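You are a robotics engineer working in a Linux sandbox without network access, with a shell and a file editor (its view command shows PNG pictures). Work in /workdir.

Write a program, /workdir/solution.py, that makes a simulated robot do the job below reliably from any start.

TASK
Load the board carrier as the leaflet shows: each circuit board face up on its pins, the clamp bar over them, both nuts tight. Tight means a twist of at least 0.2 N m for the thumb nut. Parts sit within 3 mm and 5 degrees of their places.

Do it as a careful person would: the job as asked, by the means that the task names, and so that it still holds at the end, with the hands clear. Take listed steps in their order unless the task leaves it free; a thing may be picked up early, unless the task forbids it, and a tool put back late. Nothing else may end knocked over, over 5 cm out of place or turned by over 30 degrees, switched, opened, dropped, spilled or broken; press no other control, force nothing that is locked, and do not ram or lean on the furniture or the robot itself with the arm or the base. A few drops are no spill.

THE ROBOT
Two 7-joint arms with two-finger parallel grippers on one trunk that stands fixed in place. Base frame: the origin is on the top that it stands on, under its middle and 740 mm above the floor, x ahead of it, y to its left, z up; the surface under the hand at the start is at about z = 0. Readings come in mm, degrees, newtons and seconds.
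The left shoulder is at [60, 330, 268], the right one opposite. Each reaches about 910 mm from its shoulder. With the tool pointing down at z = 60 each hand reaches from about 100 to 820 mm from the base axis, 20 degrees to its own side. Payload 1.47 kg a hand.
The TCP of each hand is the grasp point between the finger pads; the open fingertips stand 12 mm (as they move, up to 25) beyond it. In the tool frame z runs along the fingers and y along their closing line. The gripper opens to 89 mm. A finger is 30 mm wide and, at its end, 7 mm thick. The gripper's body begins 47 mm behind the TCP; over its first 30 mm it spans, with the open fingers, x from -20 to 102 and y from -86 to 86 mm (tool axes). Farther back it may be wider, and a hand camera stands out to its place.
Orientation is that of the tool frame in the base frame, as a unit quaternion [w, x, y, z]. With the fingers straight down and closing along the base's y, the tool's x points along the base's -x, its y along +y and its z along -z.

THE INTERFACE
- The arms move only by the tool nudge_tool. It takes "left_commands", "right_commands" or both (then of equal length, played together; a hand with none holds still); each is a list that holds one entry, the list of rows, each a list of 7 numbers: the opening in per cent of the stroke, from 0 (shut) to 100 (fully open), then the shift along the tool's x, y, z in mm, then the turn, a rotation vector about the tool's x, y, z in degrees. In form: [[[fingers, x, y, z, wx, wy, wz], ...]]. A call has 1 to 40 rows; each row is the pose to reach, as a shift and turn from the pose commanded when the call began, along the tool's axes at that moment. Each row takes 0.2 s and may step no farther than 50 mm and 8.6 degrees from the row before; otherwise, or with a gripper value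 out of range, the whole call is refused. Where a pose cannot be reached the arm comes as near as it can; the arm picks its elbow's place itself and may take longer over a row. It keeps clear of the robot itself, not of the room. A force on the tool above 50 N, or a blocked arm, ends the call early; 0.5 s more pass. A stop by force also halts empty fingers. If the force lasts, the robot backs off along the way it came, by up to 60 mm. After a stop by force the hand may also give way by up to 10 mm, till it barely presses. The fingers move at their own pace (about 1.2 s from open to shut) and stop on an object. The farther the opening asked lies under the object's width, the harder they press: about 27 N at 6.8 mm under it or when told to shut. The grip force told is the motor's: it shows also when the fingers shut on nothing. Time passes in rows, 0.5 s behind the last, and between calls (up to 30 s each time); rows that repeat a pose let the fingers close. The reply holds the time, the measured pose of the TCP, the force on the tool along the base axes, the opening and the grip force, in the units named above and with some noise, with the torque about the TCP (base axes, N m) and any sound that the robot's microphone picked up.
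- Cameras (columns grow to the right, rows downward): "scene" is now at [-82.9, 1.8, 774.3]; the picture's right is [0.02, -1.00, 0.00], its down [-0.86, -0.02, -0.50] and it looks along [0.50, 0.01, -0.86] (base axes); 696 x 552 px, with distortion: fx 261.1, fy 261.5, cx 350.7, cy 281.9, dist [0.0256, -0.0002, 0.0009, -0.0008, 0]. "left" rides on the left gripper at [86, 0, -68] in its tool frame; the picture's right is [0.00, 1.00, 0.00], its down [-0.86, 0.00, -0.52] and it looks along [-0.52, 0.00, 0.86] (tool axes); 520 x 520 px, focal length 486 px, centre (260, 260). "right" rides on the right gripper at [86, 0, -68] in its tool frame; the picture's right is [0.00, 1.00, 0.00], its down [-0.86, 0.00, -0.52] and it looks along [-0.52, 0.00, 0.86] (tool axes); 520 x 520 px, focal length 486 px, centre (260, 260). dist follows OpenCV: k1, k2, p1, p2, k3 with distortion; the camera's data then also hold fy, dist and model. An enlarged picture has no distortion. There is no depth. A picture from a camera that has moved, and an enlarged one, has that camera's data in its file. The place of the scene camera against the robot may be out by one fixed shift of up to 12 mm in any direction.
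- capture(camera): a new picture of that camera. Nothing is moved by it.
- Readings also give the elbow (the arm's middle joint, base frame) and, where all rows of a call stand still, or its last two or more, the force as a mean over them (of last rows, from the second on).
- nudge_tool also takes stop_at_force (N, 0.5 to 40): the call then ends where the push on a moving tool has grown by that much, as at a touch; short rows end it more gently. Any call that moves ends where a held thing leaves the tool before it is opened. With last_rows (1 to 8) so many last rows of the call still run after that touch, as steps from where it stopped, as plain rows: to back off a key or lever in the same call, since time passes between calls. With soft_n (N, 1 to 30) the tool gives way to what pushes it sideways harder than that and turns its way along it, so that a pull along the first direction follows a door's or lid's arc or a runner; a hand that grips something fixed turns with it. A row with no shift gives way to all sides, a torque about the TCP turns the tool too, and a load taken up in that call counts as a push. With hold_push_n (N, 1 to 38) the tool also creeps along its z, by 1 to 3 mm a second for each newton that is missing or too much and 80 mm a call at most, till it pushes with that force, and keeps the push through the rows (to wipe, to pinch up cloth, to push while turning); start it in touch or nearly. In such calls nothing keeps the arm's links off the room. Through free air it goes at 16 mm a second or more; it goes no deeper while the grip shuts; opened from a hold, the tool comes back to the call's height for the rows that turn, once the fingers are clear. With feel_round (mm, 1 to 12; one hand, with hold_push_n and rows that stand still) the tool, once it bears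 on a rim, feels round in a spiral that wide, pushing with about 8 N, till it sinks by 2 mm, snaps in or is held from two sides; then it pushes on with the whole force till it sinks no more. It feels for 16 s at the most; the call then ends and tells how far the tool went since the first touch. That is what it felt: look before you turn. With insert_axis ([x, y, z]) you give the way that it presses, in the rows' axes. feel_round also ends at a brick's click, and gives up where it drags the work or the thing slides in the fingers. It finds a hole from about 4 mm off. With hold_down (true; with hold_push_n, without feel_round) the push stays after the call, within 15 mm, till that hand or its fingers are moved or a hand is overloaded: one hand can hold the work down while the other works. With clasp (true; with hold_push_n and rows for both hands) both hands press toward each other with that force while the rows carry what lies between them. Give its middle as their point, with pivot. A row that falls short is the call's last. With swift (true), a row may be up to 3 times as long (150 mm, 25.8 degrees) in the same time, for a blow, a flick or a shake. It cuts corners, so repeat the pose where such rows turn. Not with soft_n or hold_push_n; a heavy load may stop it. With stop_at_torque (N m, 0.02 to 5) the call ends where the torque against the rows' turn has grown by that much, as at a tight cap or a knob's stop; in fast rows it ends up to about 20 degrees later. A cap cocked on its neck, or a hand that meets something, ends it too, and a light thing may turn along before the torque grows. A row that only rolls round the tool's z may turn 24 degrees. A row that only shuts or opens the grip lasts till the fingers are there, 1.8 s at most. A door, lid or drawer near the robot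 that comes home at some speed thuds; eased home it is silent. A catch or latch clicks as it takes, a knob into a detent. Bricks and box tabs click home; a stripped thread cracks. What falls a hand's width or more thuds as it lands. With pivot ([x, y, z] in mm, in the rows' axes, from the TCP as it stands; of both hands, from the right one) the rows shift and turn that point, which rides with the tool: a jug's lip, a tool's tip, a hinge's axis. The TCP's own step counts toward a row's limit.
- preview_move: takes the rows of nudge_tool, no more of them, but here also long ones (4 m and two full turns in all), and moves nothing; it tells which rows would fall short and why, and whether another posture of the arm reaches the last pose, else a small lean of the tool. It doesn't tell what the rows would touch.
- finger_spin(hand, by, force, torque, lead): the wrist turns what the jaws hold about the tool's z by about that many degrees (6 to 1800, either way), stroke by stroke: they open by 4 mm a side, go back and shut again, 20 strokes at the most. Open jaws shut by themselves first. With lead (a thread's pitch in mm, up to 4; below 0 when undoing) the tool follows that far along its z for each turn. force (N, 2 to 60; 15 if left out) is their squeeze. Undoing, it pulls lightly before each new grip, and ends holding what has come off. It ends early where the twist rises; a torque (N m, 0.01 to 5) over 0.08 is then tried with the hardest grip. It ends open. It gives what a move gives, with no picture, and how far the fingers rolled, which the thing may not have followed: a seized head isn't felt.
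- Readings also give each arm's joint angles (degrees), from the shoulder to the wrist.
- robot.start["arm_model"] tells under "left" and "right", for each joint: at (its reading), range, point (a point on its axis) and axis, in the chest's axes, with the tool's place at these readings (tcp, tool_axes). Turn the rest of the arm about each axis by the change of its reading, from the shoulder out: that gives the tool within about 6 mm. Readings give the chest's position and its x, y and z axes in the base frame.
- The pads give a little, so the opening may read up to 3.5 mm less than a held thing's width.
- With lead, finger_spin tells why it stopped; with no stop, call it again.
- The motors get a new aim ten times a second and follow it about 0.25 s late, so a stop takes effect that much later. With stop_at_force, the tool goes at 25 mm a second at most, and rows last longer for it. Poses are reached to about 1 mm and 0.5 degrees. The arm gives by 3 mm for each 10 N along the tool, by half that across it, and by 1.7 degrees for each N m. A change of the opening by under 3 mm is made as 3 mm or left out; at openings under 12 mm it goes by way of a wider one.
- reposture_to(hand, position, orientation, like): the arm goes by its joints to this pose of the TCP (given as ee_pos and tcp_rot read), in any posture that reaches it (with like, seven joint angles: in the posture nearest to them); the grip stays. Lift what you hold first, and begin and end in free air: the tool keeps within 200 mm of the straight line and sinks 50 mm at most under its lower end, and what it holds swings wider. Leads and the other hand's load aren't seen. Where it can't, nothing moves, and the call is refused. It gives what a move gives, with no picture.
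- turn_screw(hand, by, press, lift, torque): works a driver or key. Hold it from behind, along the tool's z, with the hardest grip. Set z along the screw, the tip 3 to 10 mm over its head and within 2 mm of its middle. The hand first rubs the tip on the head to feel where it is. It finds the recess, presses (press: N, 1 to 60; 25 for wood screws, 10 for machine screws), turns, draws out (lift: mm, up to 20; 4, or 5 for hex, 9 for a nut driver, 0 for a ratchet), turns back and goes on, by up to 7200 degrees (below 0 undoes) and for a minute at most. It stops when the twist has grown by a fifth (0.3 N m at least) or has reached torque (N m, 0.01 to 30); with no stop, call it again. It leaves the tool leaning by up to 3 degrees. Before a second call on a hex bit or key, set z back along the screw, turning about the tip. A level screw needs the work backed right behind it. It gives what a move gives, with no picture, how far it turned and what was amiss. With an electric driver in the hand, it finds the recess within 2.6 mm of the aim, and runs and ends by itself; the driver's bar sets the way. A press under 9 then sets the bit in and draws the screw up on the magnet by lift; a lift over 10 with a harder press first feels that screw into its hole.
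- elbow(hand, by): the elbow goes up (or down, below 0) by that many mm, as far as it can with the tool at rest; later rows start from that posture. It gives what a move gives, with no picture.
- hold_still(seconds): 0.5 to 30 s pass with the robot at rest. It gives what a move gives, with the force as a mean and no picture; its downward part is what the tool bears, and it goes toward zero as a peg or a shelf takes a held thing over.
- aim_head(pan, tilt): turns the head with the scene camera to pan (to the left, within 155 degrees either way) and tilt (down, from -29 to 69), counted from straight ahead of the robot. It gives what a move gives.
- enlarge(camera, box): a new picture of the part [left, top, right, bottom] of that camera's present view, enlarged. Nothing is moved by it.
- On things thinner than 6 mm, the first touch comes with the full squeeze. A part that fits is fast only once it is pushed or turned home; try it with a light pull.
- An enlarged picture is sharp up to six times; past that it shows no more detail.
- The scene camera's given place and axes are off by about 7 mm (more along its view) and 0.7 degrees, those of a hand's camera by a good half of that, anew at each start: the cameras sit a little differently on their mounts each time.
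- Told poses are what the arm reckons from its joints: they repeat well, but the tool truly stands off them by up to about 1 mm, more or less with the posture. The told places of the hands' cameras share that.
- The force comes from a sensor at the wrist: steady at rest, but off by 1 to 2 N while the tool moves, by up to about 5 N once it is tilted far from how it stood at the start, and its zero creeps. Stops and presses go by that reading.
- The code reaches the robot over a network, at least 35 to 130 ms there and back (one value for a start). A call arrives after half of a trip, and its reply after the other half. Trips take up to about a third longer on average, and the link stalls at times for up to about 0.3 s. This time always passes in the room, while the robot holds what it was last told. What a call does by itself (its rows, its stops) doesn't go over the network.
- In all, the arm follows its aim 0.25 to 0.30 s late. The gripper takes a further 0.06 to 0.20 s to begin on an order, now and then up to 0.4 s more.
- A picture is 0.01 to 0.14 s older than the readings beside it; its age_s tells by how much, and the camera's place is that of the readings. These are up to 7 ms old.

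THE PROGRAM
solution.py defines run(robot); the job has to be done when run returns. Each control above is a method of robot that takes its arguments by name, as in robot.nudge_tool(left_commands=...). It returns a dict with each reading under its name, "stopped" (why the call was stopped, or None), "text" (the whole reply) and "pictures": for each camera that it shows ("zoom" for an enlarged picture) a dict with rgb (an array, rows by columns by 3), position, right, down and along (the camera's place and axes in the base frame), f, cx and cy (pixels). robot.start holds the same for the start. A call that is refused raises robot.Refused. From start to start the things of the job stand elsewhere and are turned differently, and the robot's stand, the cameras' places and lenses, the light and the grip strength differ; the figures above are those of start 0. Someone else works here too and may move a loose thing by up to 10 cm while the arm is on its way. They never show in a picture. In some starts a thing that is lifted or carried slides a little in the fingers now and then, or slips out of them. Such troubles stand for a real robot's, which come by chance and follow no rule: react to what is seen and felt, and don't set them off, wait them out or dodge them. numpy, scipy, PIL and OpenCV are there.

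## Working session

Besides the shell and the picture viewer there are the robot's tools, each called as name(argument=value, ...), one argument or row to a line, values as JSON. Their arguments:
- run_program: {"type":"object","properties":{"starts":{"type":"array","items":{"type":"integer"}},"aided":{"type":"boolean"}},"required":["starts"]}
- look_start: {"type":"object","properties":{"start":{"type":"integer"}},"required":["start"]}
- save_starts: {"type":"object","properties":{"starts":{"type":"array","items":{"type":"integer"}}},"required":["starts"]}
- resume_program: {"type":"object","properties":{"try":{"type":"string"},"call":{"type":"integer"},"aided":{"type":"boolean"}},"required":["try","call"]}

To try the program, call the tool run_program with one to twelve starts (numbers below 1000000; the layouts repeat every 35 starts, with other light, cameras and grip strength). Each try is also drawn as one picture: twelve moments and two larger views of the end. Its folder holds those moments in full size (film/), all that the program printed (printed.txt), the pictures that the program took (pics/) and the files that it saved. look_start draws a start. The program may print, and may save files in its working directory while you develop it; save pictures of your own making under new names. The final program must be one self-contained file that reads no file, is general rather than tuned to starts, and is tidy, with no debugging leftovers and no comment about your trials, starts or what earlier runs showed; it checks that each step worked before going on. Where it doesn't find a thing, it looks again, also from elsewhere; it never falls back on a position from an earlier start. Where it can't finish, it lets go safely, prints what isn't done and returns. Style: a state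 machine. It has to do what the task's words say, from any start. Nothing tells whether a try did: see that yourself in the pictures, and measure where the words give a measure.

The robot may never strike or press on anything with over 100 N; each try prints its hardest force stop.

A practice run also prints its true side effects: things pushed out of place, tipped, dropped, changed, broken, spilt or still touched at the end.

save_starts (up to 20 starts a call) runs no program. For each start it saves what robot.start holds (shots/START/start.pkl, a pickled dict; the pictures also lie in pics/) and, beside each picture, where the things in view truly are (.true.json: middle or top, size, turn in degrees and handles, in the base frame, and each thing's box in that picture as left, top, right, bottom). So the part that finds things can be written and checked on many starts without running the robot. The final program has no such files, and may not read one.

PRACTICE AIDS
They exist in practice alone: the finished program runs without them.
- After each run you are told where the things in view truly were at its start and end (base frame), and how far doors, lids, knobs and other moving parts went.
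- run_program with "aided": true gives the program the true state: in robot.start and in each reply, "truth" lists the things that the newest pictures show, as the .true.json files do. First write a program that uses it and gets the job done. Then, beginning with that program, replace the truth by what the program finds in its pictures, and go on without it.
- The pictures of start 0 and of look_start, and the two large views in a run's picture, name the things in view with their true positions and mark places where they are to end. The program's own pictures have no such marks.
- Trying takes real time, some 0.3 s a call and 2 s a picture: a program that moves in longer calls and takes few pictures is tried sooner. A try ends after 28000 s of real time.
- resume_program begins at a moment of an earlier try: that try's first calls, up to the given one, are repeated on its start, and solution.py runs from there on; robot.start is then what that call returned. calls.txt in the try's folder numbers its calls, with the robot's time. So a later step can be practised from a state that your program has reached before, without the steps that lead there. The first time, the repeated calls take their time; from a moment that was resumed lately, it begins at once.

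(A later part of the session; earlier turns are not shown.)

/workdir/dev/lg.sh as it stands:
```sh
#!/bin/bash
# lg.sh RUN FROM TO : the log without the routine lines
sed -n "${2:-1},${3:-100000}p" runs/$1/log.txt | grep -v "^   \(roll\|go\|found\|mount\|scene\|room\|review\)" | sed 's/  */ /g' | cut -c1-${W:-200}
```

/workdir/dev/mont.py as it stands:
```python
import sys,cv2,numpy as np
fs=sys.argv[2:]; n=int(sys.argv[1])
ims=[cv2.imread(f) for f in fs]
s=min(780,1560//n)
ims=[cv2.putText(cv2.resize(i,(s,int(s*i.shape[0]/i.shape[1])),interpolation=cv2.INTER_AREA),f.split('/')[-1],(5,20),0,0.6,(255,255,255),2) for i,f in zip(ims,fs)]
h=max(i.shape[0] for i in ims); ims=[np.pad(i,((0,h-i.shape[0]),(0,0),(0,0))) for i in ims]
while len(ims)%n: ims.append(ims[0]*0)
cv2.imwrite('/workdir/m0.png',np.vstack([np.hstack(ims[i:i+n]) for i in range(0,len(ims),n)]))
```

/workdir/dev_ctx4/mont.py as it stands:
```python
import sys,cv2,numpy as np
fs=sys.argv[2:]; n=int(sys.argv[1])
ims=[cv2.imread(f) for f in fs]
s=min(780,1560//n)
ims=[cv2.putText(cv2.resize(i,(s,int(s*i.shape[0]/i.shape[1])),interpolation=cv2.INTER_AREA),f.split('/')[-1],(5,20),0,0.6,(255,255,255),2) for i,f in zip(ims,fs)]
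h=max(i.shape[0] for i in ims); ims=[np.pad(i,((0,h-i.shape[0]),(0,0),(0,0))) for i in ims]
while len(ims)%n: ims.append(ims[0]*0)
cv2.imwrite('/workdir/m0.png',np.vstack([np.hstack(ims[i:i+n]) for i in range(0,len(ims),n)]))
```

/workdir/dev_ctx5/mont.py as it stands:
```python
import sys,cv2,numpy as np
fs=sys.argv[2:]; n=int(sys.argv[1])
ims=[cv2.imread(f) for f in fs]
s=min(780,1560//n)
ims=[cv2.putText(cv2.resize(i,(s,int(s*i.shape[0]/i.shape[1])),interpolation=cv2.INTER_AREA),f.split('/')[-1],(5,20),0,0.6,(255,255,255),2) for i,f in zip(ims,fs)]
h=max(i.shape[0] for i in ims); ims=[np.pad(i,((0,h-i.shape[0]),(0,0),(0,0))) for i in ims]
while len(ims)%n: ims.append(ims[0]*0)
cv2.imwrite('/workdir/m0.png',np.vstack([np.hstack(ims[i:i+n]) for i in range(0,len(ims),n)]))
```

```bash
cd /workdir; W=200 dev/lg.sh 028_start12 327 520 | grep -v "^ move" | head -70; echo; W=200 dev/lg.sh 028_start12 51 167 | grep -v "^ move" | head -60
```

```text
DROPPED narrow board on pad 1 [406. 264.9 112.8] t 0.19965096254143494
carry: dropped
STATE RECOVER narrow board on pad 1 t=458 call 212
STATE SURVEY narrow board on pad 1 t=458 call 212
 fit carrier v071_scene [348.96 29.97 10.72] yaw -91.27 tilt 0.04 score 0.96 seen 1.00
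STATE LOCATE narrow board on pad 1 t=461 call 217
 TRUTH narrow circuit board [410.0, 316.0, 14.0] -104.0 33 [4.0, 24.0]
 TRUTH narrow circuit board [303.0, -293.0, 16.0] 60.0 0 [15.0, 17.0]
STATE CHOOSE narrow board on pad 1 t=461 call 218
STATE HUNT narrow board on pad 1 t=461 call 218
 grip 89.0 -> 88.3 0.1 F [0.1 0.3 0.2] 
 cands v073_left [('narrow', 391, 300, 16, 14, 0.65, 1.0), ('narrow', 404, 278, 16, 1, 0.62, 1.0), ('narrow', 381, 304, 8, 10, 0.55, 1.0), ('narrow', 420, 373, 9, 13, 0.54, 1.0)]
 grip 89.0 -> 88.3 0.0 F [0.4 0. 0.4] 
 cands v074_left [('narrow', 411, 316, 13, 33, 0.93, 1.0), ('narrow', 411, 316, 13, 33, 0.93, 1.0), ('narrow', 411, 316, 13, 33, 0.93, 1.0), ('narrow', 406, 272, 8, 2, 0.69, 1.0)]
 fit narrow v074_left [411.28 316.04 13.26] yaw -104.50 tilt 33.13 score 0.93 seen 1.00
STATE APPROACH narrow board on pad 1 t=491 call 226
 pick [(7.1, 'left', (180, 0, 8), 4.1)]
 grip 81.0 -> 80.3 0.0 F [0.2 0.2 0.1] 
 cands v075_left [('narrow', 410, 318, 15, 34, 0.99, 1.0), ('narrow', 410, 318, 15, 34, 0.99, 1.0)]
 fit narrow v075_left [410.28 317.79 14.7 ] yaw -104.14 tilt 34.08 score 0.99 seen 1.00
STATE GRASP narrow board on pad 1 t=503 call 230
 fit between v076_left [410.46 317.53 14.74] yaw -104.38 tilt 33.37 score 0.93 seen 1.00
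 bite 7.327310616161462
 grip 63.0 -> 72.0 24.1 F [0.3 0.5 1. ] 
STATE CARRY narrow board on pad 1 t=512 call 236
STATE INSERT narrow board on pad 1 t=516 call 239
 fit held v077_left [395.37 167.73 83.08] yaw -92.03 tilt 1.82 score 0.94 seen 0.81
 slid [ 0.47 -0.39 0.15 -1.05 1.7 -0.63]
 fit carrier v077_left [348.39 29.92 11.17] yaw -91.33 tilt 0.18 score 0.88 seen 0.25
 height 11.831410681931722
 fit held v078_left [395.65 137.08 34.81] yaw -91.57 tilt 0.65 score 0.98 seen 0.81
 slid [-0.22 0.34 0.21 0.05 0.37 -0.03]
 height 11.975713760980497
 height 11.575713760980499
 height 10.375713760980496
 height 8.375061745819742
 height 8.776280990552408
 height 8.89637719574067
 height 8.496658769132978
 height 8.89702282435141
 height 8.797022824351409
 height 8.696472287924607
 height 8.39702282435141
insert: the narrow board on pad 1 doesn't go down
STATE RECOVER narrow board on pad 1 t=547 call 265
STATE PUT_BACK narrow board on pad 1 t=549 call 266
 height 3.619054198612343
 grip 81.0 -> 81.6 0.1 F [-0.4 0.2 0.7] 
STATE SURVEY narrow board on pad 1 t=559 call 272
 fit carrier v081_scene [348.92 29.95 10.79] yaw -91.28 tilt 0.05 score 0.97 seen 1.00
STATE LOCATE narrow board on pad 1 t=563 call 277
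STATE CHOOSE narrow board on pad 1 t=563 call 277
STATE APPROACH narrow board on pad 1 t=563 call 277
 pick [(1.9, 'left', (-90, 0, 0), 0.4), (6.1, 'left', (90, 0, 0), 0.4)]
 grip 43.0 -> 42.4 0.1 F [-0.1 0. 0.4] 
 cands v083_left [('narrow', 416, 369, 16, 0, 1.0, 1.0), ('narrow', 416, 369, 16, 0, 1.0, 1.0)]
 fit narrow v083_left [416.18 369.43 16.6 ] yaw -103.17 tilt 0.00 score 1.00 seen 1.00
STATE GRASP narrow board on pad 1 t=585 call 281
 fit between v084_left [415.78 369.23 16.83] yaw -103.19 tilt 0.15 score 0.96 seen 1.00
 bite 7.257423593721178
 grip 25.0 -> 33.9 19.7 F [-0.1 0.1 0.9] 
STATE CARRY narrow board on pad 1 t=594 call 287
STATE INSERT narrow board on pad 1 t=597 call 289
 fit held v085_left [365.43 138.93 82.22] yaw -91.48 tilt 0.27 score 0.85 seen 0.78
 slid [ 0.04 0.03 0.21 -0.37 0.15 -0.26]
 fit carrier v085_left [348.07 29.67 11.01] yaw -91.26 tilt 0.21 score 0.82 seen 0.28
 height 6.4090522230910665
 fit held v086_left [394.7 137.3 28.94] yaw -91.51 tilt 0.19 score 0.90 seen 0.78
 slid [ 0.12 0.35 -0.07 0.06 0.29 -0.03]
 height 5.935700599309044

DROPPED large board on pad 2 [ 353.5 -168.5 106.2] t 0.07405741711242793
carry: dropped
STATE RECOVER large board on pad 2 t=93 call 45
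STATE SURVEY large board on pad 2 t=94 call 46
 fit carrier v017_scene [348.8 29.93 10.97] yaw -91.25 tilt 0.02 score 1.00 seen 1.00
STATE LOCATE large board on pad 2 t=96 call 51
 TRUTH large circuit board [348.0, -193.0, 11.0] -121.0 24 [0.0, 22.0]
 TRUTH large circuit board [302.0, 311.0, 16.0] 76.0 0 [15.0, 17.0]
STATE CHOOSE large board on pad 2 t=96 call 52
STATE HUNT large board on pad 2 t=96 call 52
 grip 89.0 -> 88.8 0.1 F [ 0.1 0.1 -0.2] 
 cands v019_right [('large', 421, -304, -21, 15, 0.76, 0.7), ('large', 303, -293, 17, 3, 0.72, 0.9), ('large', 304, -293, 17, 3, 0.71, 0.9), ('large', 297, -305, 18, 1, 0.69, 0.8)]
 fit large v019_right [ 303.46 -292.92 17.01] yaw 57.35 tilt 3.13 score 0.72 seen 0.93
STATE APPROACH large board on pad 2 t=124 call 56
 pick [(4.4, 'left', (-90, 0, 0), 0.4), (4.8, 'left', (90, 0, 0), 0.4), (6.8, 'right', (-90, 0, 0), 0.4), (7.1, 'right', (90, 0, 0), 0.4)]
 grip 59.0 -> 58.9 0.0 F [-0.1 0. 0.1] 
 cands v020_left [('large', 304, -292, 17, 0, 0.59, 1.0), ('large', 304, -292, 17, 0, 0.59, 1.0), ('large', 304, -292, 17, 0, 0.59, 1.0), ('large', 305, -292, 18, 6, 0.45, 1.0)]
 fit large v020_left [ 304.76 -292.09 16.6 ] yaw 58.37 tilt 0.00 score 0.59 seen 1.00
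STATE GRASP large board on pad 2 t=137 call 62
 fit between v021_left [ 305.01 -291.83 16.86] yaw 58.35 tilt 0.32 score 0.53 seen 1.00
grasp: the large board on pad 2 has been moved
STATE RECOVER large board on pad 2 t=142 call 65
STATE APPROACH large board on pad 2 t=144 call 66
 pick [(4.4, 'left', (90, 0, 0), 0.4), (5.1, 'left', (-90, 0, 8), 1.2), (5.2, 'right', (90, 0, 0), 0.4), (6.9, 'right', (-90, 0, 8), 1.2)]
 grip 59.0 -> 58.9 0.1 F [ 0. -0.1 0.3] 
 cands v022_left [('large', 304, -291, 17, 0, 0.6, 1.0), ('large', 304, -291, 17, 0, 0.6, 1.0), ('large', 304, -291, 17, 0, 0.6, 1.0), ('large_overturned', 280, -283, -15, 4, 0.76, 1.0)]
 fit large v022_left [ 304.03 -291.39 16.6 ] yaw 58.38 tilt 0.00 score 0.60 seen 1.00
STATE GRASP large board on pad 2 t=151 call 70
 fit between v023_left [ 303.99 -291.6 17.09] yaw 58.32 tilt 0.19 score 0.57 seen 1.00
 bite 7.111506031634374
 grip 41.0 -> 40.8 0.0 F [0. 0.3 0. ] 
grasp: the large board on pad 2 isn't between the fingers
STATE RECOVER large board on pad 2 t=157 call 74
 grip 59.0 -> 58.9 0.0 F [0.2 0.3 0. ] 
STATE SURVEY large board on pad 2 t=160 call 76
 fit carrier v026_scene [348.66 29.87 11.24] yaw -91.26 tilt 0.01 score 1.00 seen 1.00
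STATE LOCATE large board on pad 2 t=164 call 82
STATE CHOOSE large board on pad 2 t=164 call 82
STATE HUNT large board on pad 2 t=164 call 82
 grip 89.0 -> 88.8 0.1 F [0.3 0.1 0. ] 
 cands v028_right [('large', 306, -288, 17, 10, 0.81, 1.0), ('large', 451, -253, -19, 11, 0.75, 1.0), ('large', 299, -300, 19, 3, 0.74, 1.0), ('large', 299, -299, 19, 8, 0.71, 1.0)]
 fit large v028_right [ 305.84 -287.96 16.62] yaw 60.39 tilt 9.80 score 0.81 seen 1.00
STATE APPROACH large board on pad 2 t=191 call 86
 pick [(3.4, 'right', (90, 0, -8), 1.4), (3.5, 'right', (-90, 0, 8), 1.4), (5.6, 'left', (90, 0, -8), 1.4), (5.7, 'left', (-90, 0, 8), 1.4)]
 grip 59.0 -> 58.9 0.1 F [0.5 0.5 0. ] 
 cands v029_right [('large', 307, -286, 17, 0, 0.63, 1.0), ('large', 307, -286, 17, 0, 0.62, 1.0), ('large', 307, -286, 17, 0, 0.62, 1.0), ('large', 307, -288, 20, 5, 0.55, 1.0)]
approach: the large board on pad 2 isn't where it was
STATE RECOVER large board on pad 2 t=200 call 90
STATE SURVEY large board on pad 2 t=203 call 91
 fit carrier v032_scene [348.69 29.88 11.16] yaw -91.26 tilt 0.01 score 1.00 seen 1.00
STATE LOCATE large board on pad 2 t=205 call 96
STATE CHOOSE large board on pad 2 t=205 call 96
STATE HUNT large board on pad 2 t=205 call 96
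 grip 89.0 -> 88.8 0.0 F [ 0.6 0.5 -0.2] 
 cands v034_right [('large', 348, -192, 11, 24, 1.0, 1.0), ('large', 348, -192, 11, 24, 1.0, 1.0), ('large', 416, -271, 18, 1, 0.75, 1.0), ('large', 416, -271, 18, 1, 0.74, 1.0)]
 fit large v034_right [ 348.43 -192.36 11.05] yaw -120.89 tilt 23.82 score 1.00 seen 1.00
STATE APPROACH large board on pad 2 t=234 call 100
 pick [(10.2, 'right', (0, 15, 8), 7.6), (10.2, 'right', (180, -15, -8), 7.6), (10.7, 'right', (180, 15, 8), 7.5), (10.7, 'left', (180, 15, 8), 7.5)]
 grip 81.0 -> 80.8 0.0 F [ 0.3 0.5 -0.2] 
 cands v035_right [('large', 348, -192, 12, 23, 0.99, 1.0), ('large', 348, -192, 12, 23, 0.99, 1.0)]
```

```bash
cd /workdir; W=220 dev/lg.sh 028_start3 356 430 | grep -v "^STATE \(REC\|SUR\|LOC\|CHO\)" | head -44; echo; W=220 dev/lg.sh 028_start3 550 669 | grep -v "^ move\|^STATE \(REC\|SUR\|LOC\|CHO\)\|fit carrier\|^ grip" | head -50
```

```text
DROPPED first nut [426.8 93.9 122.3] t 0.15104699198787985
carry: dropped
 fit carrier v064_scene [273.81 -30.75 10.81] yaw -97.16 tilt 0.02 score 0.94 seen 1.00
 TRUTH thumb nut [541.0, 166.0, 13.0] 118.0 90 [-5.0, 30.0]
 TRUTH thumb nut [527.0, -342.0, 9.0] 161.0 0 [0.0, 18.0]
STATE HUNT first nut t=432 call 231
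 grip 89.0 -> 88.8 0.1 F [ 0.1 -0.3 -0.1] 
 move [351.7 66.6 210. ] err [ 0.11 -0.27 0.3 -0.11 -0.02 -0.14] F [ 0.1 -0.3 -0.1] T [0.05 0. 0.01] o 88.8 
 cands v066_left [('nut_on_its_side', 542, 166, 28, 5, 0.85, 1.0), ('nut_on_its_side', 540, 166, 28, 3, 0.85, 1.0), ('nut', 544, 167, 19, 0, 0.68, 1.0), ('nut_overturned', 526, 159, 31, 0, 0.64, 1.0)]
 fit nut_on_its_side v066_left [541.61 165.73 28.14] yaw -147.53 tilt 4.88 score 0.85 seen 1.00
STATE APPROACH first nut t=451 call 235
 pick [(5.0, 'left', (0, 0, 6), 0.3), (5.9, 'right', (0, 0, 6), 0.3)]
 grip 35.0 -> 34.8 0.0 F [ 0. -0.2 0. ] 
 move [544. 164.6 89.4] err [ 0.21 0.04 0.14 0.04 -0.03 -0.1 ] F [-0.3 -0.3 0.1] T [ 0.05 -0.05 0.01] o 34.8 
 cands v067_left [('nut_on_its_side', 546, 169, 30, 4, 0.93, 1.0), ('nut_on_its_side', 543, 167, 30, 9, 0.6, 1.0), ('nut_on_its_side', 539, 164, 27, 29, 0.55, 1.0), ('nut_on_its_side', 543, 167, 30, 12, 0.53, 1.0)]
 fit nut_on_its_side v067_left [545.84 168.55 29.64] yaw -151.77 tilt 3.59 score 0.93 seen 1.00
STATE GRASP first nut t=463 call 239
 move [552.6 171.8 54.2] err [ 0.17 -0.17 0.01 -0.06 -0.09 0.19] F [-0.1 -0.1 0. ] T [ 0.03 -0.02 0. ] o 34.8 
 move [551.2 171.4 30.2] err [-0.28 -0.2 1.06 -0.17 -0.12 0.19] F [-1.3 -0.4 2.2] T [-0.01 -0.04 -0.01] o 34.8 
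 fit between v068_left [545.15 168.32 27.96] yaw -151.70 tilt 0.85 score 0.68 seen 1.00
 bite 22.992721588289623
 grip 17.0 -> 24.8 22.7 F [-0.2 -0.1 0.1] 
 move [551.2 171.4 44.2] err [-0.28 0.2 0.16 -0.17 -0.12 0.19] F [-0.2 -0.3 -0.3] T [ 0.05 -0.04 0. ] o 24.8 
 move [554.1 172.2 92.1] err [-0.59 -0.05 0.06 -0.17 -0.12 0.19] F [ 0. -0.4 -0.4] T [ 0.07 -0.01 0. ] o 24.8 
STATE TURN_OVER first nut t=474 call 245
 turn over 7 3.7288379215400527 [610. 305. 42.] -20
 move [610. 305. 102.] err [ 0.31 0.04 0.07 -0.01 -0.22 -0.06] F [ 0.3 -0.3 0. ] T [0.03 0.03 0.04] o 24.8 
 move [610. 305. 54.] err [ 0.2 0.5 0.1 -0.02 0.18 -0.06] F [ 0.2 -0.2 -0.1] T [0.02 0.02 0.02] o 24.8 
 move [610. 305. 42.] err [ 0.5 -0.3 6.7 0.07 -0.3 0. ] F [ 0.2 -0.3 -0.3] T [ 0.02 -0.01 0.02] o 24.8 stopped in row 6 (left hand): the force on the tool changed by as much 
 grip 44.0 -> 44.5 0.0 F [ 0.1 -0.1 0.2] 
 move [610. 305. 110.] err [ 0.1 -0.5 0.5 0.14 -0.23 -0.08] F [ 0.1 -0.1 0.1] T [0.02 0. 0.01] o 44.5 
STATE HUNT first nut t=491 call 254
 grip 89.0 -> 88.4 0.0 F [ 0.1 -0.1 -0.1] 
 move [577.7 232.2 210. ] err [ 0.23 -0.03 -0.34 0.03 -0.25 0.02] F [ 0. -0.4 0. ] T [0.08 0. 0. ] o 88.4 
 cands v069_left [('nut', 584, 304, 13, 0, 0.62, 1.0), ('nut', 583, 303, 14, 0, 0.62, 1.0), ('nut_overturned', 583, 301, 18, 0, 0.6, 1.0), ('nut_overturned', 583, 301, 17, 0, 0.58, 1.0)]
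 grip 89.0 -> 88.4 0.1 F [ 0.1 -0.5 -0.1] 
 move [542.6 331.3 210. ] err [ 0.28 -0.25 0.17 0.04 0.25 0.06] F [ 0. -0.1 0.1] T [ 0.03 -0.02 0. ] o 88.4 
 cands v070_left [('nut', 584, 303, 12, 0, 0.77, 1.0), ('nut_on_its_side', 575, 312, 37, 5, 0.62, 1.0), ('nut_overturned', 583, 305, 18, 0, 0.62, 1.0), ('nut_on_its_side', 576, 312, 36, 7, 0.61, 1.0)]
 fit nut v070_left [583.87 302.85 12.19] yaw -0.00 tilt 0.00 score 0.77 seen 1.00
STATE APPROACH first nut t=510 call 263
 pick [(-0.7, 'left', (300, 0, 0), 0.2), (-0.5, 'left', (270, 0, 0), 0.2), (-0.4, 'left', (240, 0, 0), 0.2), (-0.2, 'left', (210, 0, 0), 0.2)]
 grip 35.0 -> 34.8 0.1 F [ 0.2 -0.3 0. ] 
 move [583.9 302.9 85.7] err [ 0.23 -0.03 -0.07 -0.2 0.11 0.01] F [ 0. -0.3 0.1] T [0.06 0. 0.01] o 34.8 
 cands v071_left [('nut', 584, 303, 12, 0, 0.55, 1.0), ('nut', 584, 303, 12, 0, 0.55, 1.0), ('nut', 584, 303, 12, 0, 0.55, 1.0), ('nut', 584, 303, 12, 0, 0.55, 1.0)]

DROPPED second nut [ 454.4 -299. 109. ] t 0.11890295295437427
carry: dropped
 TRUTH thumb nut [583.0, 303.0, 9.0] 164.0 180 [0.0, 18.0]
 TRUTH thumb nut [406.0, -288.0, 9.0] 169.0 180 [0.0, 18.0]
STATE HUNT second nut t=714 call 357
 cands v103_right [('nut', 403, -287, 9, 0, 0.67, 1.0), ('nut', 405, -288, 11, 0, 0.67, 1.0), ('nut_overturned', 407, -289, 14, 0, 0.67, 1.0), ('nut_overturned', 407, -289, 14, 0, 0.66, 1.0)]
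 fit nut v103_right [ 403.35 -287.23 9.01] yaw -0.00 tilt 0.00 score 0.67 seen 1.00
STATE APPROACH second nut t=732 call 361
 pick [(0.2, 'right', (270, 0, 0), 0.5), (0.3, 'right', (300, 0, 0), 0.8), (0.4, 'right', (240, 0, 0), 0.5), (0.4, 'left', (240, 0, 0), 0.5)]
 cands v104_right [('nut_overturned', 406, -287, 14, 0, 0.54, 1.0), ('nut', 406, -288, 12, 0, 0.52, 1.0), ('nut', 406, -288, 12, 0, 0.5, 1.0), ('nut', 406, -288, 12, 0, 0.5, 1.0)]
approach: the second nut isn't where it was
STATE HUNT second nut t=757 call 371
 cands v109_right [('nut_overturned', 408, -287, 15, 0, 0.78, 1.0), ('nut_overturned', 408, -287, 16, 0, 0.77, 1.0), ('nut', 406, -289, 13, 0, 0.62, 1.0), ('nut', 406, -289, 11, 0, 0.58, 1.0)]
 fit nut_overturned v109_right [ 407.7 -287.52 15.02] yaw 0.72 tilt 0.00 score 0.78 seen 1.00
STATE APPROACH second nut t=775 call 375
 pick [(1.5, 'right', (300, 0, 3), 0.4), (1.5, 'right', (270, 0, 3), 0.4), (1.5, 'right', (240, 0, 3), 0.4), (1.6, 'right', (210, 0, 3), 0.4)]
 cands v110_right [('nut', 407, -289, 11, 0, 0.6, 1.0), ('nut', 407, -289, 12, 0, 0.6, 1.0), ('nut_overturned', 406, -288, 14, 0, 0.53, 1.0), ('nut_overturned', 406, -288, 14, 0, 0.51, 1.0)]
approach: the second nut isn't where it was
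STATE HUNT second nut t=788 call 385
 cands v115_right [('nut_overturned', 408, -288, 15, 0, 0.77, 1.0), ('nut_overturned', 407, -288, 14, 0, 0.76, 1.0), ('nut_overturned', 409, -288, 16, 0, 0.76, 1.0), ('nut_overturned', 408, -288, 16, 0, 0.76, 1.0)]
 fit nut_overturned v115_right [ 407.72 -288.1 15.14] yaw 1.63 tilt 0.00 score 0.77 seen 1.00
STATE APPROACH second nut t=802 call 389
 pick [(1.5, 'right', (90, 0, 3), 0.4), (1.5, 'right', (120, 0, 3), 0.4), (1.5, 'right', (150, 0, 3), 0.4), (1.5, 'right', (180, 0, 3), 0.4)]
 cands v116_right [('nut', 407, -287, 12, 0, 0.5, 1.0), ('nut', 407, -288, 12, 0, 0.5, 1.0), ('nut_overturned', 407, -289, 15, 0, 0.49, 1.0), ('nut_overturned', 407, -289, 15, 0, 0.49, 1.0)]
approach: the second nut isn't where it was
STATE HUNT second nut t=817 call 399
 cands v121_right [('nut_overturned', 407, -289, 14, 0, 0.71, 1.0), ('nut_overturned', 407, -289, 14, 0, 0.71, 1.0), ('nut_overturned', 408, -289, 15, 0, 0.71, 1.0), ('nut_overturned', 407, -289, 13, 0, 0.7, 1.0)]
 cands v122_right [('nut_overturned', 406, -287, 15, 0, 0.74, 1.0), ('nut_overturned', 406, -288, 14, 0, 0.74, 1.0), ('nut_overturned', 406, -288, 15, 0, 0.72, 1.0), ('nut_overturned', 406, -287, 15, 0, 0.71, 1.0)]
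 fit nut_overturned v122_right [ 405.81 -287.42 14.99] yaw 11.02 tilt 0.00 score 0.74 seen 1.00
STATE APPROACH second nut t=842 call 407
 pick [(1.5, 'right', (60, 0, 3), 0.4), (1.5, 'right', (120, 0, 3), 0.4), (1.5, 'right', (180, 0, 3), 0.4), (1.5, 'right', (150, 0, 3), 0.4)]
 cands v123_right [('nut', 407, -287, 12, 0, 0.6, 1.0), ('nut', 407, -288, 12, 0, 0.57, 1.0), ('nut_overturned', 406, -289, 14, 0, 0.53, 1.0), ('nut_overturned', 406, -288, 13, 0, 0.53, 1.0)]
approach: the second nut isn't where it was
STATE HUNT second nut t=859 call 417
 cands v128_right [('nut_overturned', 406, -289, 14, 0, 0.74, 1.0), ('nut_overturned', 405, -289, 14, 0, 0.72, 1.0), ('nut_overturned', 405, -290, 16, 0, 0.69, 1.0), ('nut_overturned', 405, -289, 14, 0, 0.69, 1.0)]
 fit nut_overturned v128_right [ 406.19 -287.77 12. ] yaw -4.37 tilt 0.00 score 0.74 seen 1.00
STATE APPROACH second nut t=876 call 421
 pick [(1.5, 'right', (270, 0, 3), 0.4), (1.5, 'right', (120, 0, 3), 0.4), (1.5, 'right', (240, 0, 3), 0.4), (1.5, 'right', (150, 0, 3), 0.4)]
 cands v129_right [('nut_overturned', 406, -288, 13, 0, 0.6, 1.0), ('nut', 406, -289, 12, 0, 0.55, 1.0), ('nut_overturned', 406, -288, 13, 0, 0.55, 1.0), ('nut', 406, -289, 12, 0, 0.53, 1.0)]
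 fit nut_overturned v129_right [ 405.83 -288.48 12. ] yaw -9.65 tilt 0.00 score 0.60 seen 1.00
STATE GRASP second nut t=886 call 425
 fit between v130_right [ 405.71 -288.17 13.08] yaw 1.24 tilt 0.01 score 0.52 seen 1.00
grasp: the second nut has been moved
GIVE UP second nut
```

```bash
cd /workdir; ls runs/028_start3/v06[6-9]* runs/028_start3/v07[01]* runs/028_start3/v129* | grep jpg; python dev/mont.py 3 runs/028_start3/v066_left_nut_on_its_side.jpg runs/028_start3/v067_left_nut_on_its_side.jpg runs/028_start3/v068_left_between.jpg runs/028_start3/v070_left_nut.jpg runs/028_start3/v071_left_nut.jpg runs/028_start3/v129_right_nut_overturned.jpg
```

```text
runs/028_start3/v066_left_nut_on_its_side.jpg
runs/028_start3/v067_left_nut_on_its_side.jpg
runs/028_start3/v068_left_between.jpg
runs/028_start3/v070_left_nut.jpg
runs/028_start3/v071_left_nut.jpg
runs/028_start3/v129_right_nut_overturned.jpg
```

View /workdir/m0.png

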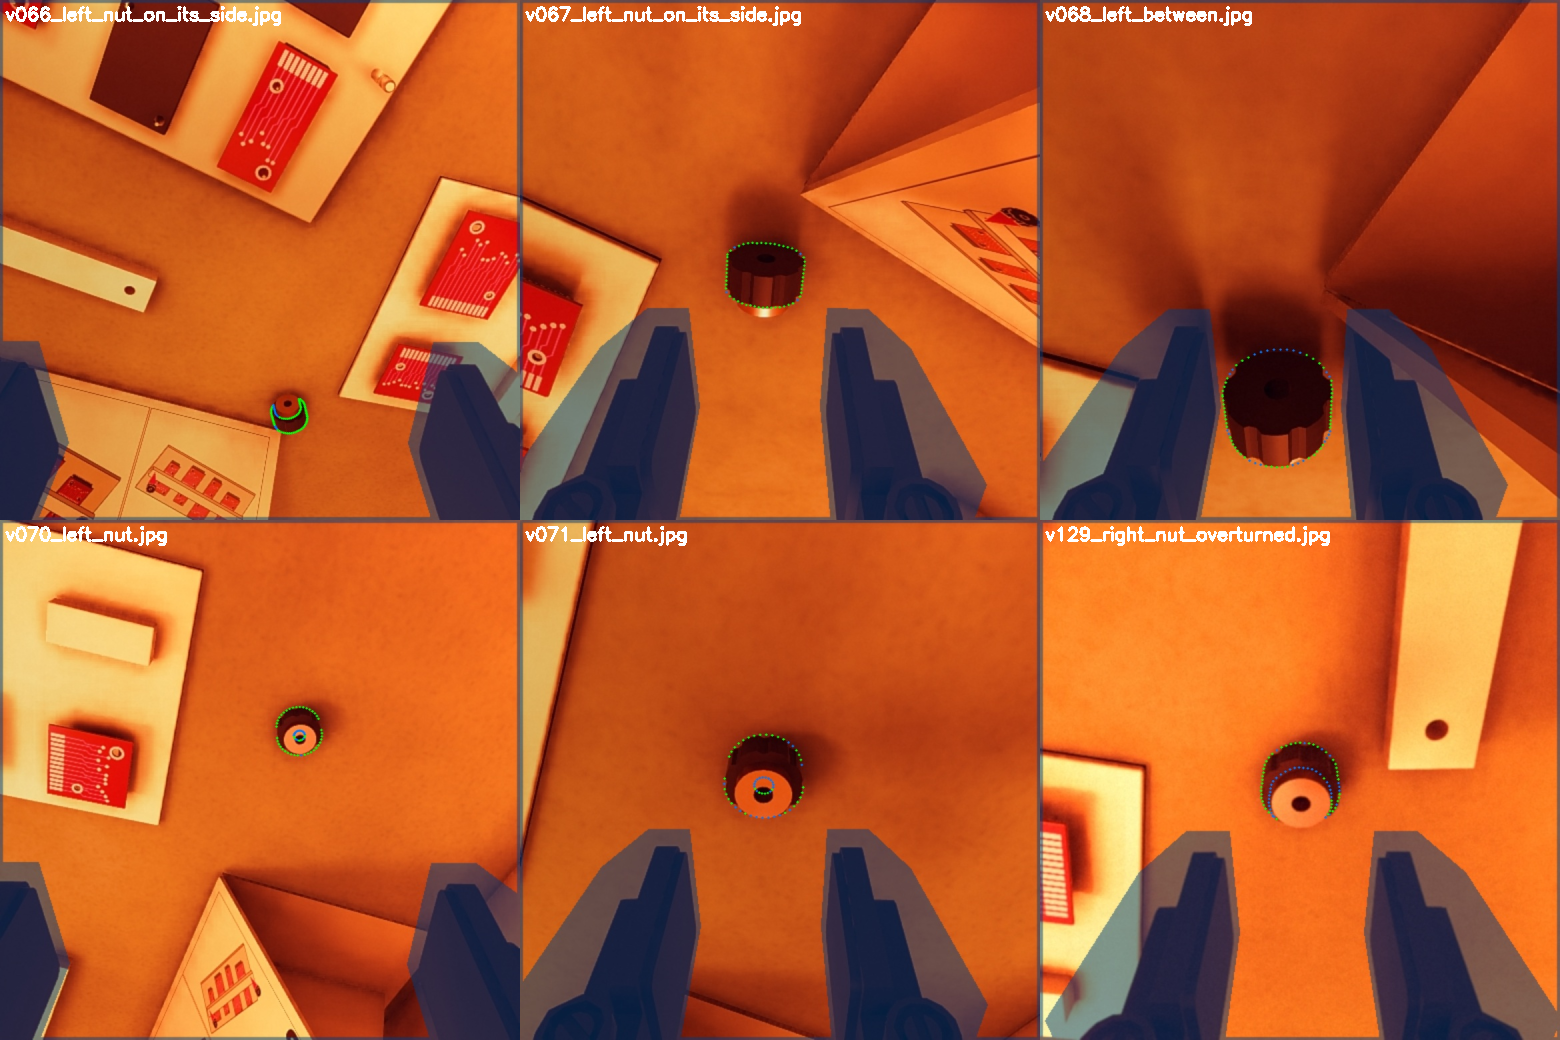

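```bash
cd /workdir; W=220 dev/lg.sh 028_start3 693 921 | grep -v "^ move\|^STATE \(REC\|SUR\|LOC\|CHO\)\|fit carrier\|^ grip" | awk '!/cands/ || n++<8' | head -40; echo; W=220 dev/lg.sh 028_start19 393 482 | grep -v "^ move\|^STATE \(REC\|SUR\|LOC\|CHO\)\|fit carrier\|^ grip" | head -40; W=220 dev/lg.sh 028_start19 589 616 | grep "TRUTH\|cands"; W=220 dev/lg.sh 028_start3 171 200 | grep -B6 "fell short"
```

```text
DROPPED clamp bar [243.4 -16.3 115. ] t 0.7417464434973067
carry: dropped
 TRUTH clamp bar [290.0, -42.0, 32.0] -97.0 19 [22.0, 43.0]
STATE HUNT clamp bar t=922 call 452
 cands v141_right [('bar', 279, -14, 63, 1, 0.79, 0.9), ('bar', 275, -40, 65, 1, 0.74, 1.0), ('bar', 277, -22, 64, 0, 0.7, 1.0), ('bar', 202, 55, 70, 1, 0.62, 0.7)]
 fit bar v141_right [279.34 -14.12 62.5 ] yaw 83.32 tilt 0.00 score 0.79 seen 0.93
STATE APPROACH clamp bar t=937 call 456
 pick [(2.0, 'right', (180, 0, 0), 0.3), (2.3, 'left', (0, 0, 0), 0.3), (3.8, 'left', (180, 0, 0), 0.3), (5.2, 'right', (0, 0, 0), 0.3)]
 cands v142_right [('bar', 291, -24, 45, 1, 0.83, 0.6), ('bar', 292, -24, 45, 1, 0.83, 0.6), ('bar', 286, -16, 82, 5, 0.63, 0.5), ('bar', 295, 9, 44, 1, 0.61, 0.7)]
 fit bar v142_right [291.56 -23.55 44.63] yaw 83.28 tilt 0.00 score 0.83 seen 0.62
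STATE APPROACH clamp bar t=943 call 460
 pick [(2.3, 'left', (0, 0, 0), 0.3), (2.3, 'right', (180, 0, 0), 0.3), (3.5, 'left', (180, 0, 0), 0.3), (4.9, 'right', (0, 0, 0), 0.3)]
 cands v143_left [('bar', 289, -42, 28, 0, 0.89, 0.7), ('bar', 290, -44, 43, 0, 0.88, 0.6), ('bar', 292, -27, 43, 0, 0.74, 0.6), ('bar', 293, -24, 43, 0, 0.72, 0.6)]
 fit bar v143_left [289.4 -42.28 28.44] yaw 82.87 tilt 0.00 score 0.89 seen 0.69
STATE APPROACH clamp bar t=950 call 465
 pick [(3.1, 'left', (0, 0, 0), 1.3), (3.3, 'right', (180, 0, 0), 1.3), (4.3, 'left', (180, 0, 0), 1.3), (6.8, 'right', (0, 0, 0), 1.3)]
 cands v144_left [('bar', 289, -46, 42, 0, 0.79, 0.6), ('bar', 289, -46, 42, 0, 0.79, 0.6), ('bar', 289, -46, 42, 0, 0.78, 0.6), ('bar', 289, -43, 30, 0, 0.76, 0.6)]
 fit bar v144_left [289.41 -46.18 42.14] yaw 82.87 tilt 0.00 score 0.79 seen 0.56
STATE APPROACH clamp bar t=954 call 469
 pick [(2.4, 'right', (180, 0, 0), 0.3), (3.4, 'left', (180, 0, 0), 0.3)]
 cands v145_right [('bar', 288, -46, 27, 0, 0.8, 0.6), ('bar', 290, -42, 44, 1, 0.75, 0.6), ('bar', 290, -42, 45, 1, 0.72, 0.6), ('bar', 290, -42, 45, 1, 0.71, 0.6)]
 fit bar v145_right [287.87 -45.71 27.46] yaw 83.28 tilt 0.00 score 0.80 seen 0.62
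STATE APPROACH clamp bar t=962 call 474
 pick [(6.7, 'right', (180, -15, 0), 3.9), (6.8, 'right', (180, 15, 0), 4.7), (6.9, 'left', (0, 15, 0), 3.9), (7.3, 'left', (180, -15, 0), 3.9)]
 cands v146_right [('bar', 290, -42, 39, 0, 0.68, 0.6), ('bar', 290, -42, 39, 0, 0.68, 0.6), ('bar', 290, -42, 39, 0, 0.68, 0.6), ('bar', 293, -18, 39, 0, 0.66, 0.6)]
approach: the clamp bar isn't where it was
STATE HUNT clamp bar t=970 call 484
 cands v151_right [('bar', 266, -18, 74, 0, 0.93, 0.6), ('bar', 180, -43, 71, 1, 0.7, 0.5), ('bar', 250, -159, 73, 1, 0.68, 0.5), ('bar', 185, -45, 50, 0, 0.61, 0.5)]
 cands v152_right [('bar', 314, -49, 63, 0, 0.79, 0.6), ('bar', 317, -22, 63, 0, 0.73, 0.6), ('bar', 318, -24, 64, 0, 0.71, 0.6), ('bar', 372, -15, 49, 2, 0.66, 0.6)]
 fit bar v152_right [314.36 -48.96 63.26] yaw 83.26 tilt 0.00 score 0.79 seen 0.64
STATE APPROACH clamp bar t=990 call 492
 pick [(2.5, 'right', (180, 0, 0), 0.3), (2.7, 'left', (0, 0, 0), 0.3), (3.5, 'left', (180, 0, 0), 0.3), (3.9, 'right', (0, 0, 0), 0.3)]
approach: the clamp bar isn't where it was
STATE HUNT clamp bar t=998 call 501
hunt: the clamp bar isn't seen anywhere
STATE HUNT clamp bar t=1156 call 597
 fit bar v181_right [283.03 -44.11 53.31] yaw 83.31 tilt 0.00 score 0.84 seen 0.89
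STATE APPROACH clamp bar t=1172 call 601
 pick [(6.1, 'right', (180, 15, 0), 3.9), (6.9, 'left', (0, 15, 0), 3.9), (7.6, 'right', (0, 15, 0), 3.9), (7.9, 'left', (0, -15, 0), 3.9)]
 fit bar v182_right [289.15 -42.17 24.52] yaw 83.31 tilt 0.00 score 0.99 seen 0.64

DROPPED first nut [484.8 385.4 104.3] t 0.5385172027723937
carry: dropped
 TRUTH thumb nut [405.0, 348.0, 13.0] -56.0 90 [-5.0, 30.0]
 TRUTH thumb nut [277.0, -390.0, 9.0] 22.0 0 [0.0, 18.0]
STATE HUNT first nut t=612 call 244
 cands v091_left [('nut_on_its_side', 412, 347, 34, 2, 0.98, 1.0), ('nut_on_its_side', 409, 349, 28, 2, 0.98, 1.0), ('nut_on_its_side', 428, 333, 61, 3, 0.83, 1.0), ('nut', 366, 328, 48, 0, 0.48, 1.0)]
 fit nut_on_its_side v091_left [412.49 346.05 34.34] yaw -146.31 tilt 0.00 score 0.98 seen 1.00
STATE APPROACH first nut t=639 call 248
 pick [(1.5, 'left', (0, 0, 6), 0.3)]
 cands v092_left [('nut_on_its_side', 412, 353, 28, 11, 0.64, 1.0), ('nut_on_its_side', 407, 349, 28, 9, 0.63, 1.0), ('nut_on_its_side', 404, 347, 28, 26, 0.61, 1.0), ('nut', 409, 350, 18, 0, 0.4, 1.0)]
approach: the first nut isn't where it was
STATE HUNT first nut t=652 call 258
 cands v097_left [('nut_on_its_side', 409, 350, 28, 2, 1.0, 1.0), ('nut_on_its_side', 406, 350, 25, 5, 0.87, 1.0), ('nut_on_its_side', 406, 348, 28, 9, 0.76, 1.0), ('nut', 368, 274, 51, 0, 0.55, 1.0)]
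 fit nut_on_its_side v097_left [408.36 349.65 26.6 ] yaw -147.29 tilt 0.00 score 1.00 seen 1.00
STATE APPROACH first nut t=679 call 262
 pick [(5.6, 'left', (0, -15, 6), 4.2), (5.9, 'left', (0, 15, 6), 4.0), (6.9, 'right', (0, 15, 6), 4.0)]
 cands v098_left [('nut_on_its_side', 409, 351, 28, 5, 0.74, 1.0), ('nut_on_its_side', 409, 350, 28, 5, 0.71, 1.0), ('nut_on_its_side', 411, 351, 27, 9, 0.71, 1.0), ('nut_on_its_side', 408, 350, 28, 8, 0.71, 1.0)]
 fit nut_on_its_side v098_left [408.88 350.6 28.06] yaw -146.72 tilt 4.56 score 0.74 seen 1.00
STATE GRASP first nut t=687 call 266
 fit between v099_left [408.38 350.71 27.28] yaw -146.07 tilt 2.53 score 0.67 seen 1.00
 bite 26.129694469853977
STATE TURN_OVER first nut t=698 call 272
 turn over 25 1.8768364000904725 [520. 370. 33.4] -21.403371354030753
 refused [ 30.7 -18.6 -34.4 129.1 -32.5 57.6 53. ] [ 110.21 28.41 -120.41 153.23 3.65 -9.93 24. ] 0 reposture_to was refused: it found no way there; nothing moved
STATE HUNT first nut t=718 call 281
 cands v100_left [('nut', 535, 374, 15, 0, 1.0, 1.0), ('nut', 534, 374, 15, 0, 1.0, 1.0), ('nut_on_its_side', 534, 371, 30, 3, 0.6, 1.0), ('nut_overturned', 534, 370, 21, 0, 0.58, 1.0)]
 fit nut v100_left [534.53 374.2 14.57] yaw -0.00 tilt 0.00 score 1.00 seen 1.00
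STATE APPROACH first nut t=726 call 286
 pick [(-0.3, 'left', (300, 0, 0), 0.2), (-0.2, 'left', (270, 0, 0), 0.2), (-0.1, 'left', (330, 0, 0), 0.2), (-0.0, 'left', (240, 0, 0), 0.2)]
 cands v101_left [('nut', 534, 371, 18, 0, 0.85, 1.0), ('nut', 534, 371, 18, 0, 0.85, 1.0), ('nut', 534, 371, 18, 0, 0.85, 1.0), ('nut_on_its_side', 533, 374, 30, 2, 0.58, 1.0)]
 fit nut v101_left [534.18 371.15 18. ] yaw 0.00 tilt 0.00 score 0.85 seen 1.00
STATE GRASP first nut t=738 call 290
 fit between v102_left [533.98 370.76 18.15] yaw 0.06 tilt 0.01 score 0.66 seen 0.97
 bite 11.585278215021436
STATE CARRY first nut t=748 call 296
RECOVERED first nut
 TRUTH clamp bar [430.0, 40.0, 6.0] -81.0 0 [0.0, 12.0]
 cands v129_left [('bar', 430, 40, 13, 0, 1.0, 0.6), ('bar', 430, 40, 13, 0, 1.0, 0.6)]
 grip 43.0 -> 42.4 0.0 F [-0.2 0.2 0.2] 
 move [ 180.6 -363.8 93.8] err [-0.1 0.36 0.13 -0.14 -0.03 0.21] F [-0.1 0. 0.3] T [ 0. -0.04 0.01] o 42.4 
 cands v035_left [('narrow', 181, -364, 17, 0, 1.0, 1.0), ('narrow', 181, -364, 17, 0, 1.0, 1.0)]
 fit narrow v035_left [ 180.85 -364.03 16.6 ] yaw 74.57 tilt 0.00 score 1.00 seen 1.00
STATE GRASP narrow board on pad 6 t=235 call 119
 move [ 180.8 -364. 57.7] err [-0.25 0.33 29. -0.11 0.02 0.08] F [0. 0. 0.] T [ 0.01 -0.02 0.01] o 42.4 ["left hand out of reach, approached as far as the arm can: row 1 (row 1: the arm would meet the robot's body; short
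grasp: the left hand fell short: None
```

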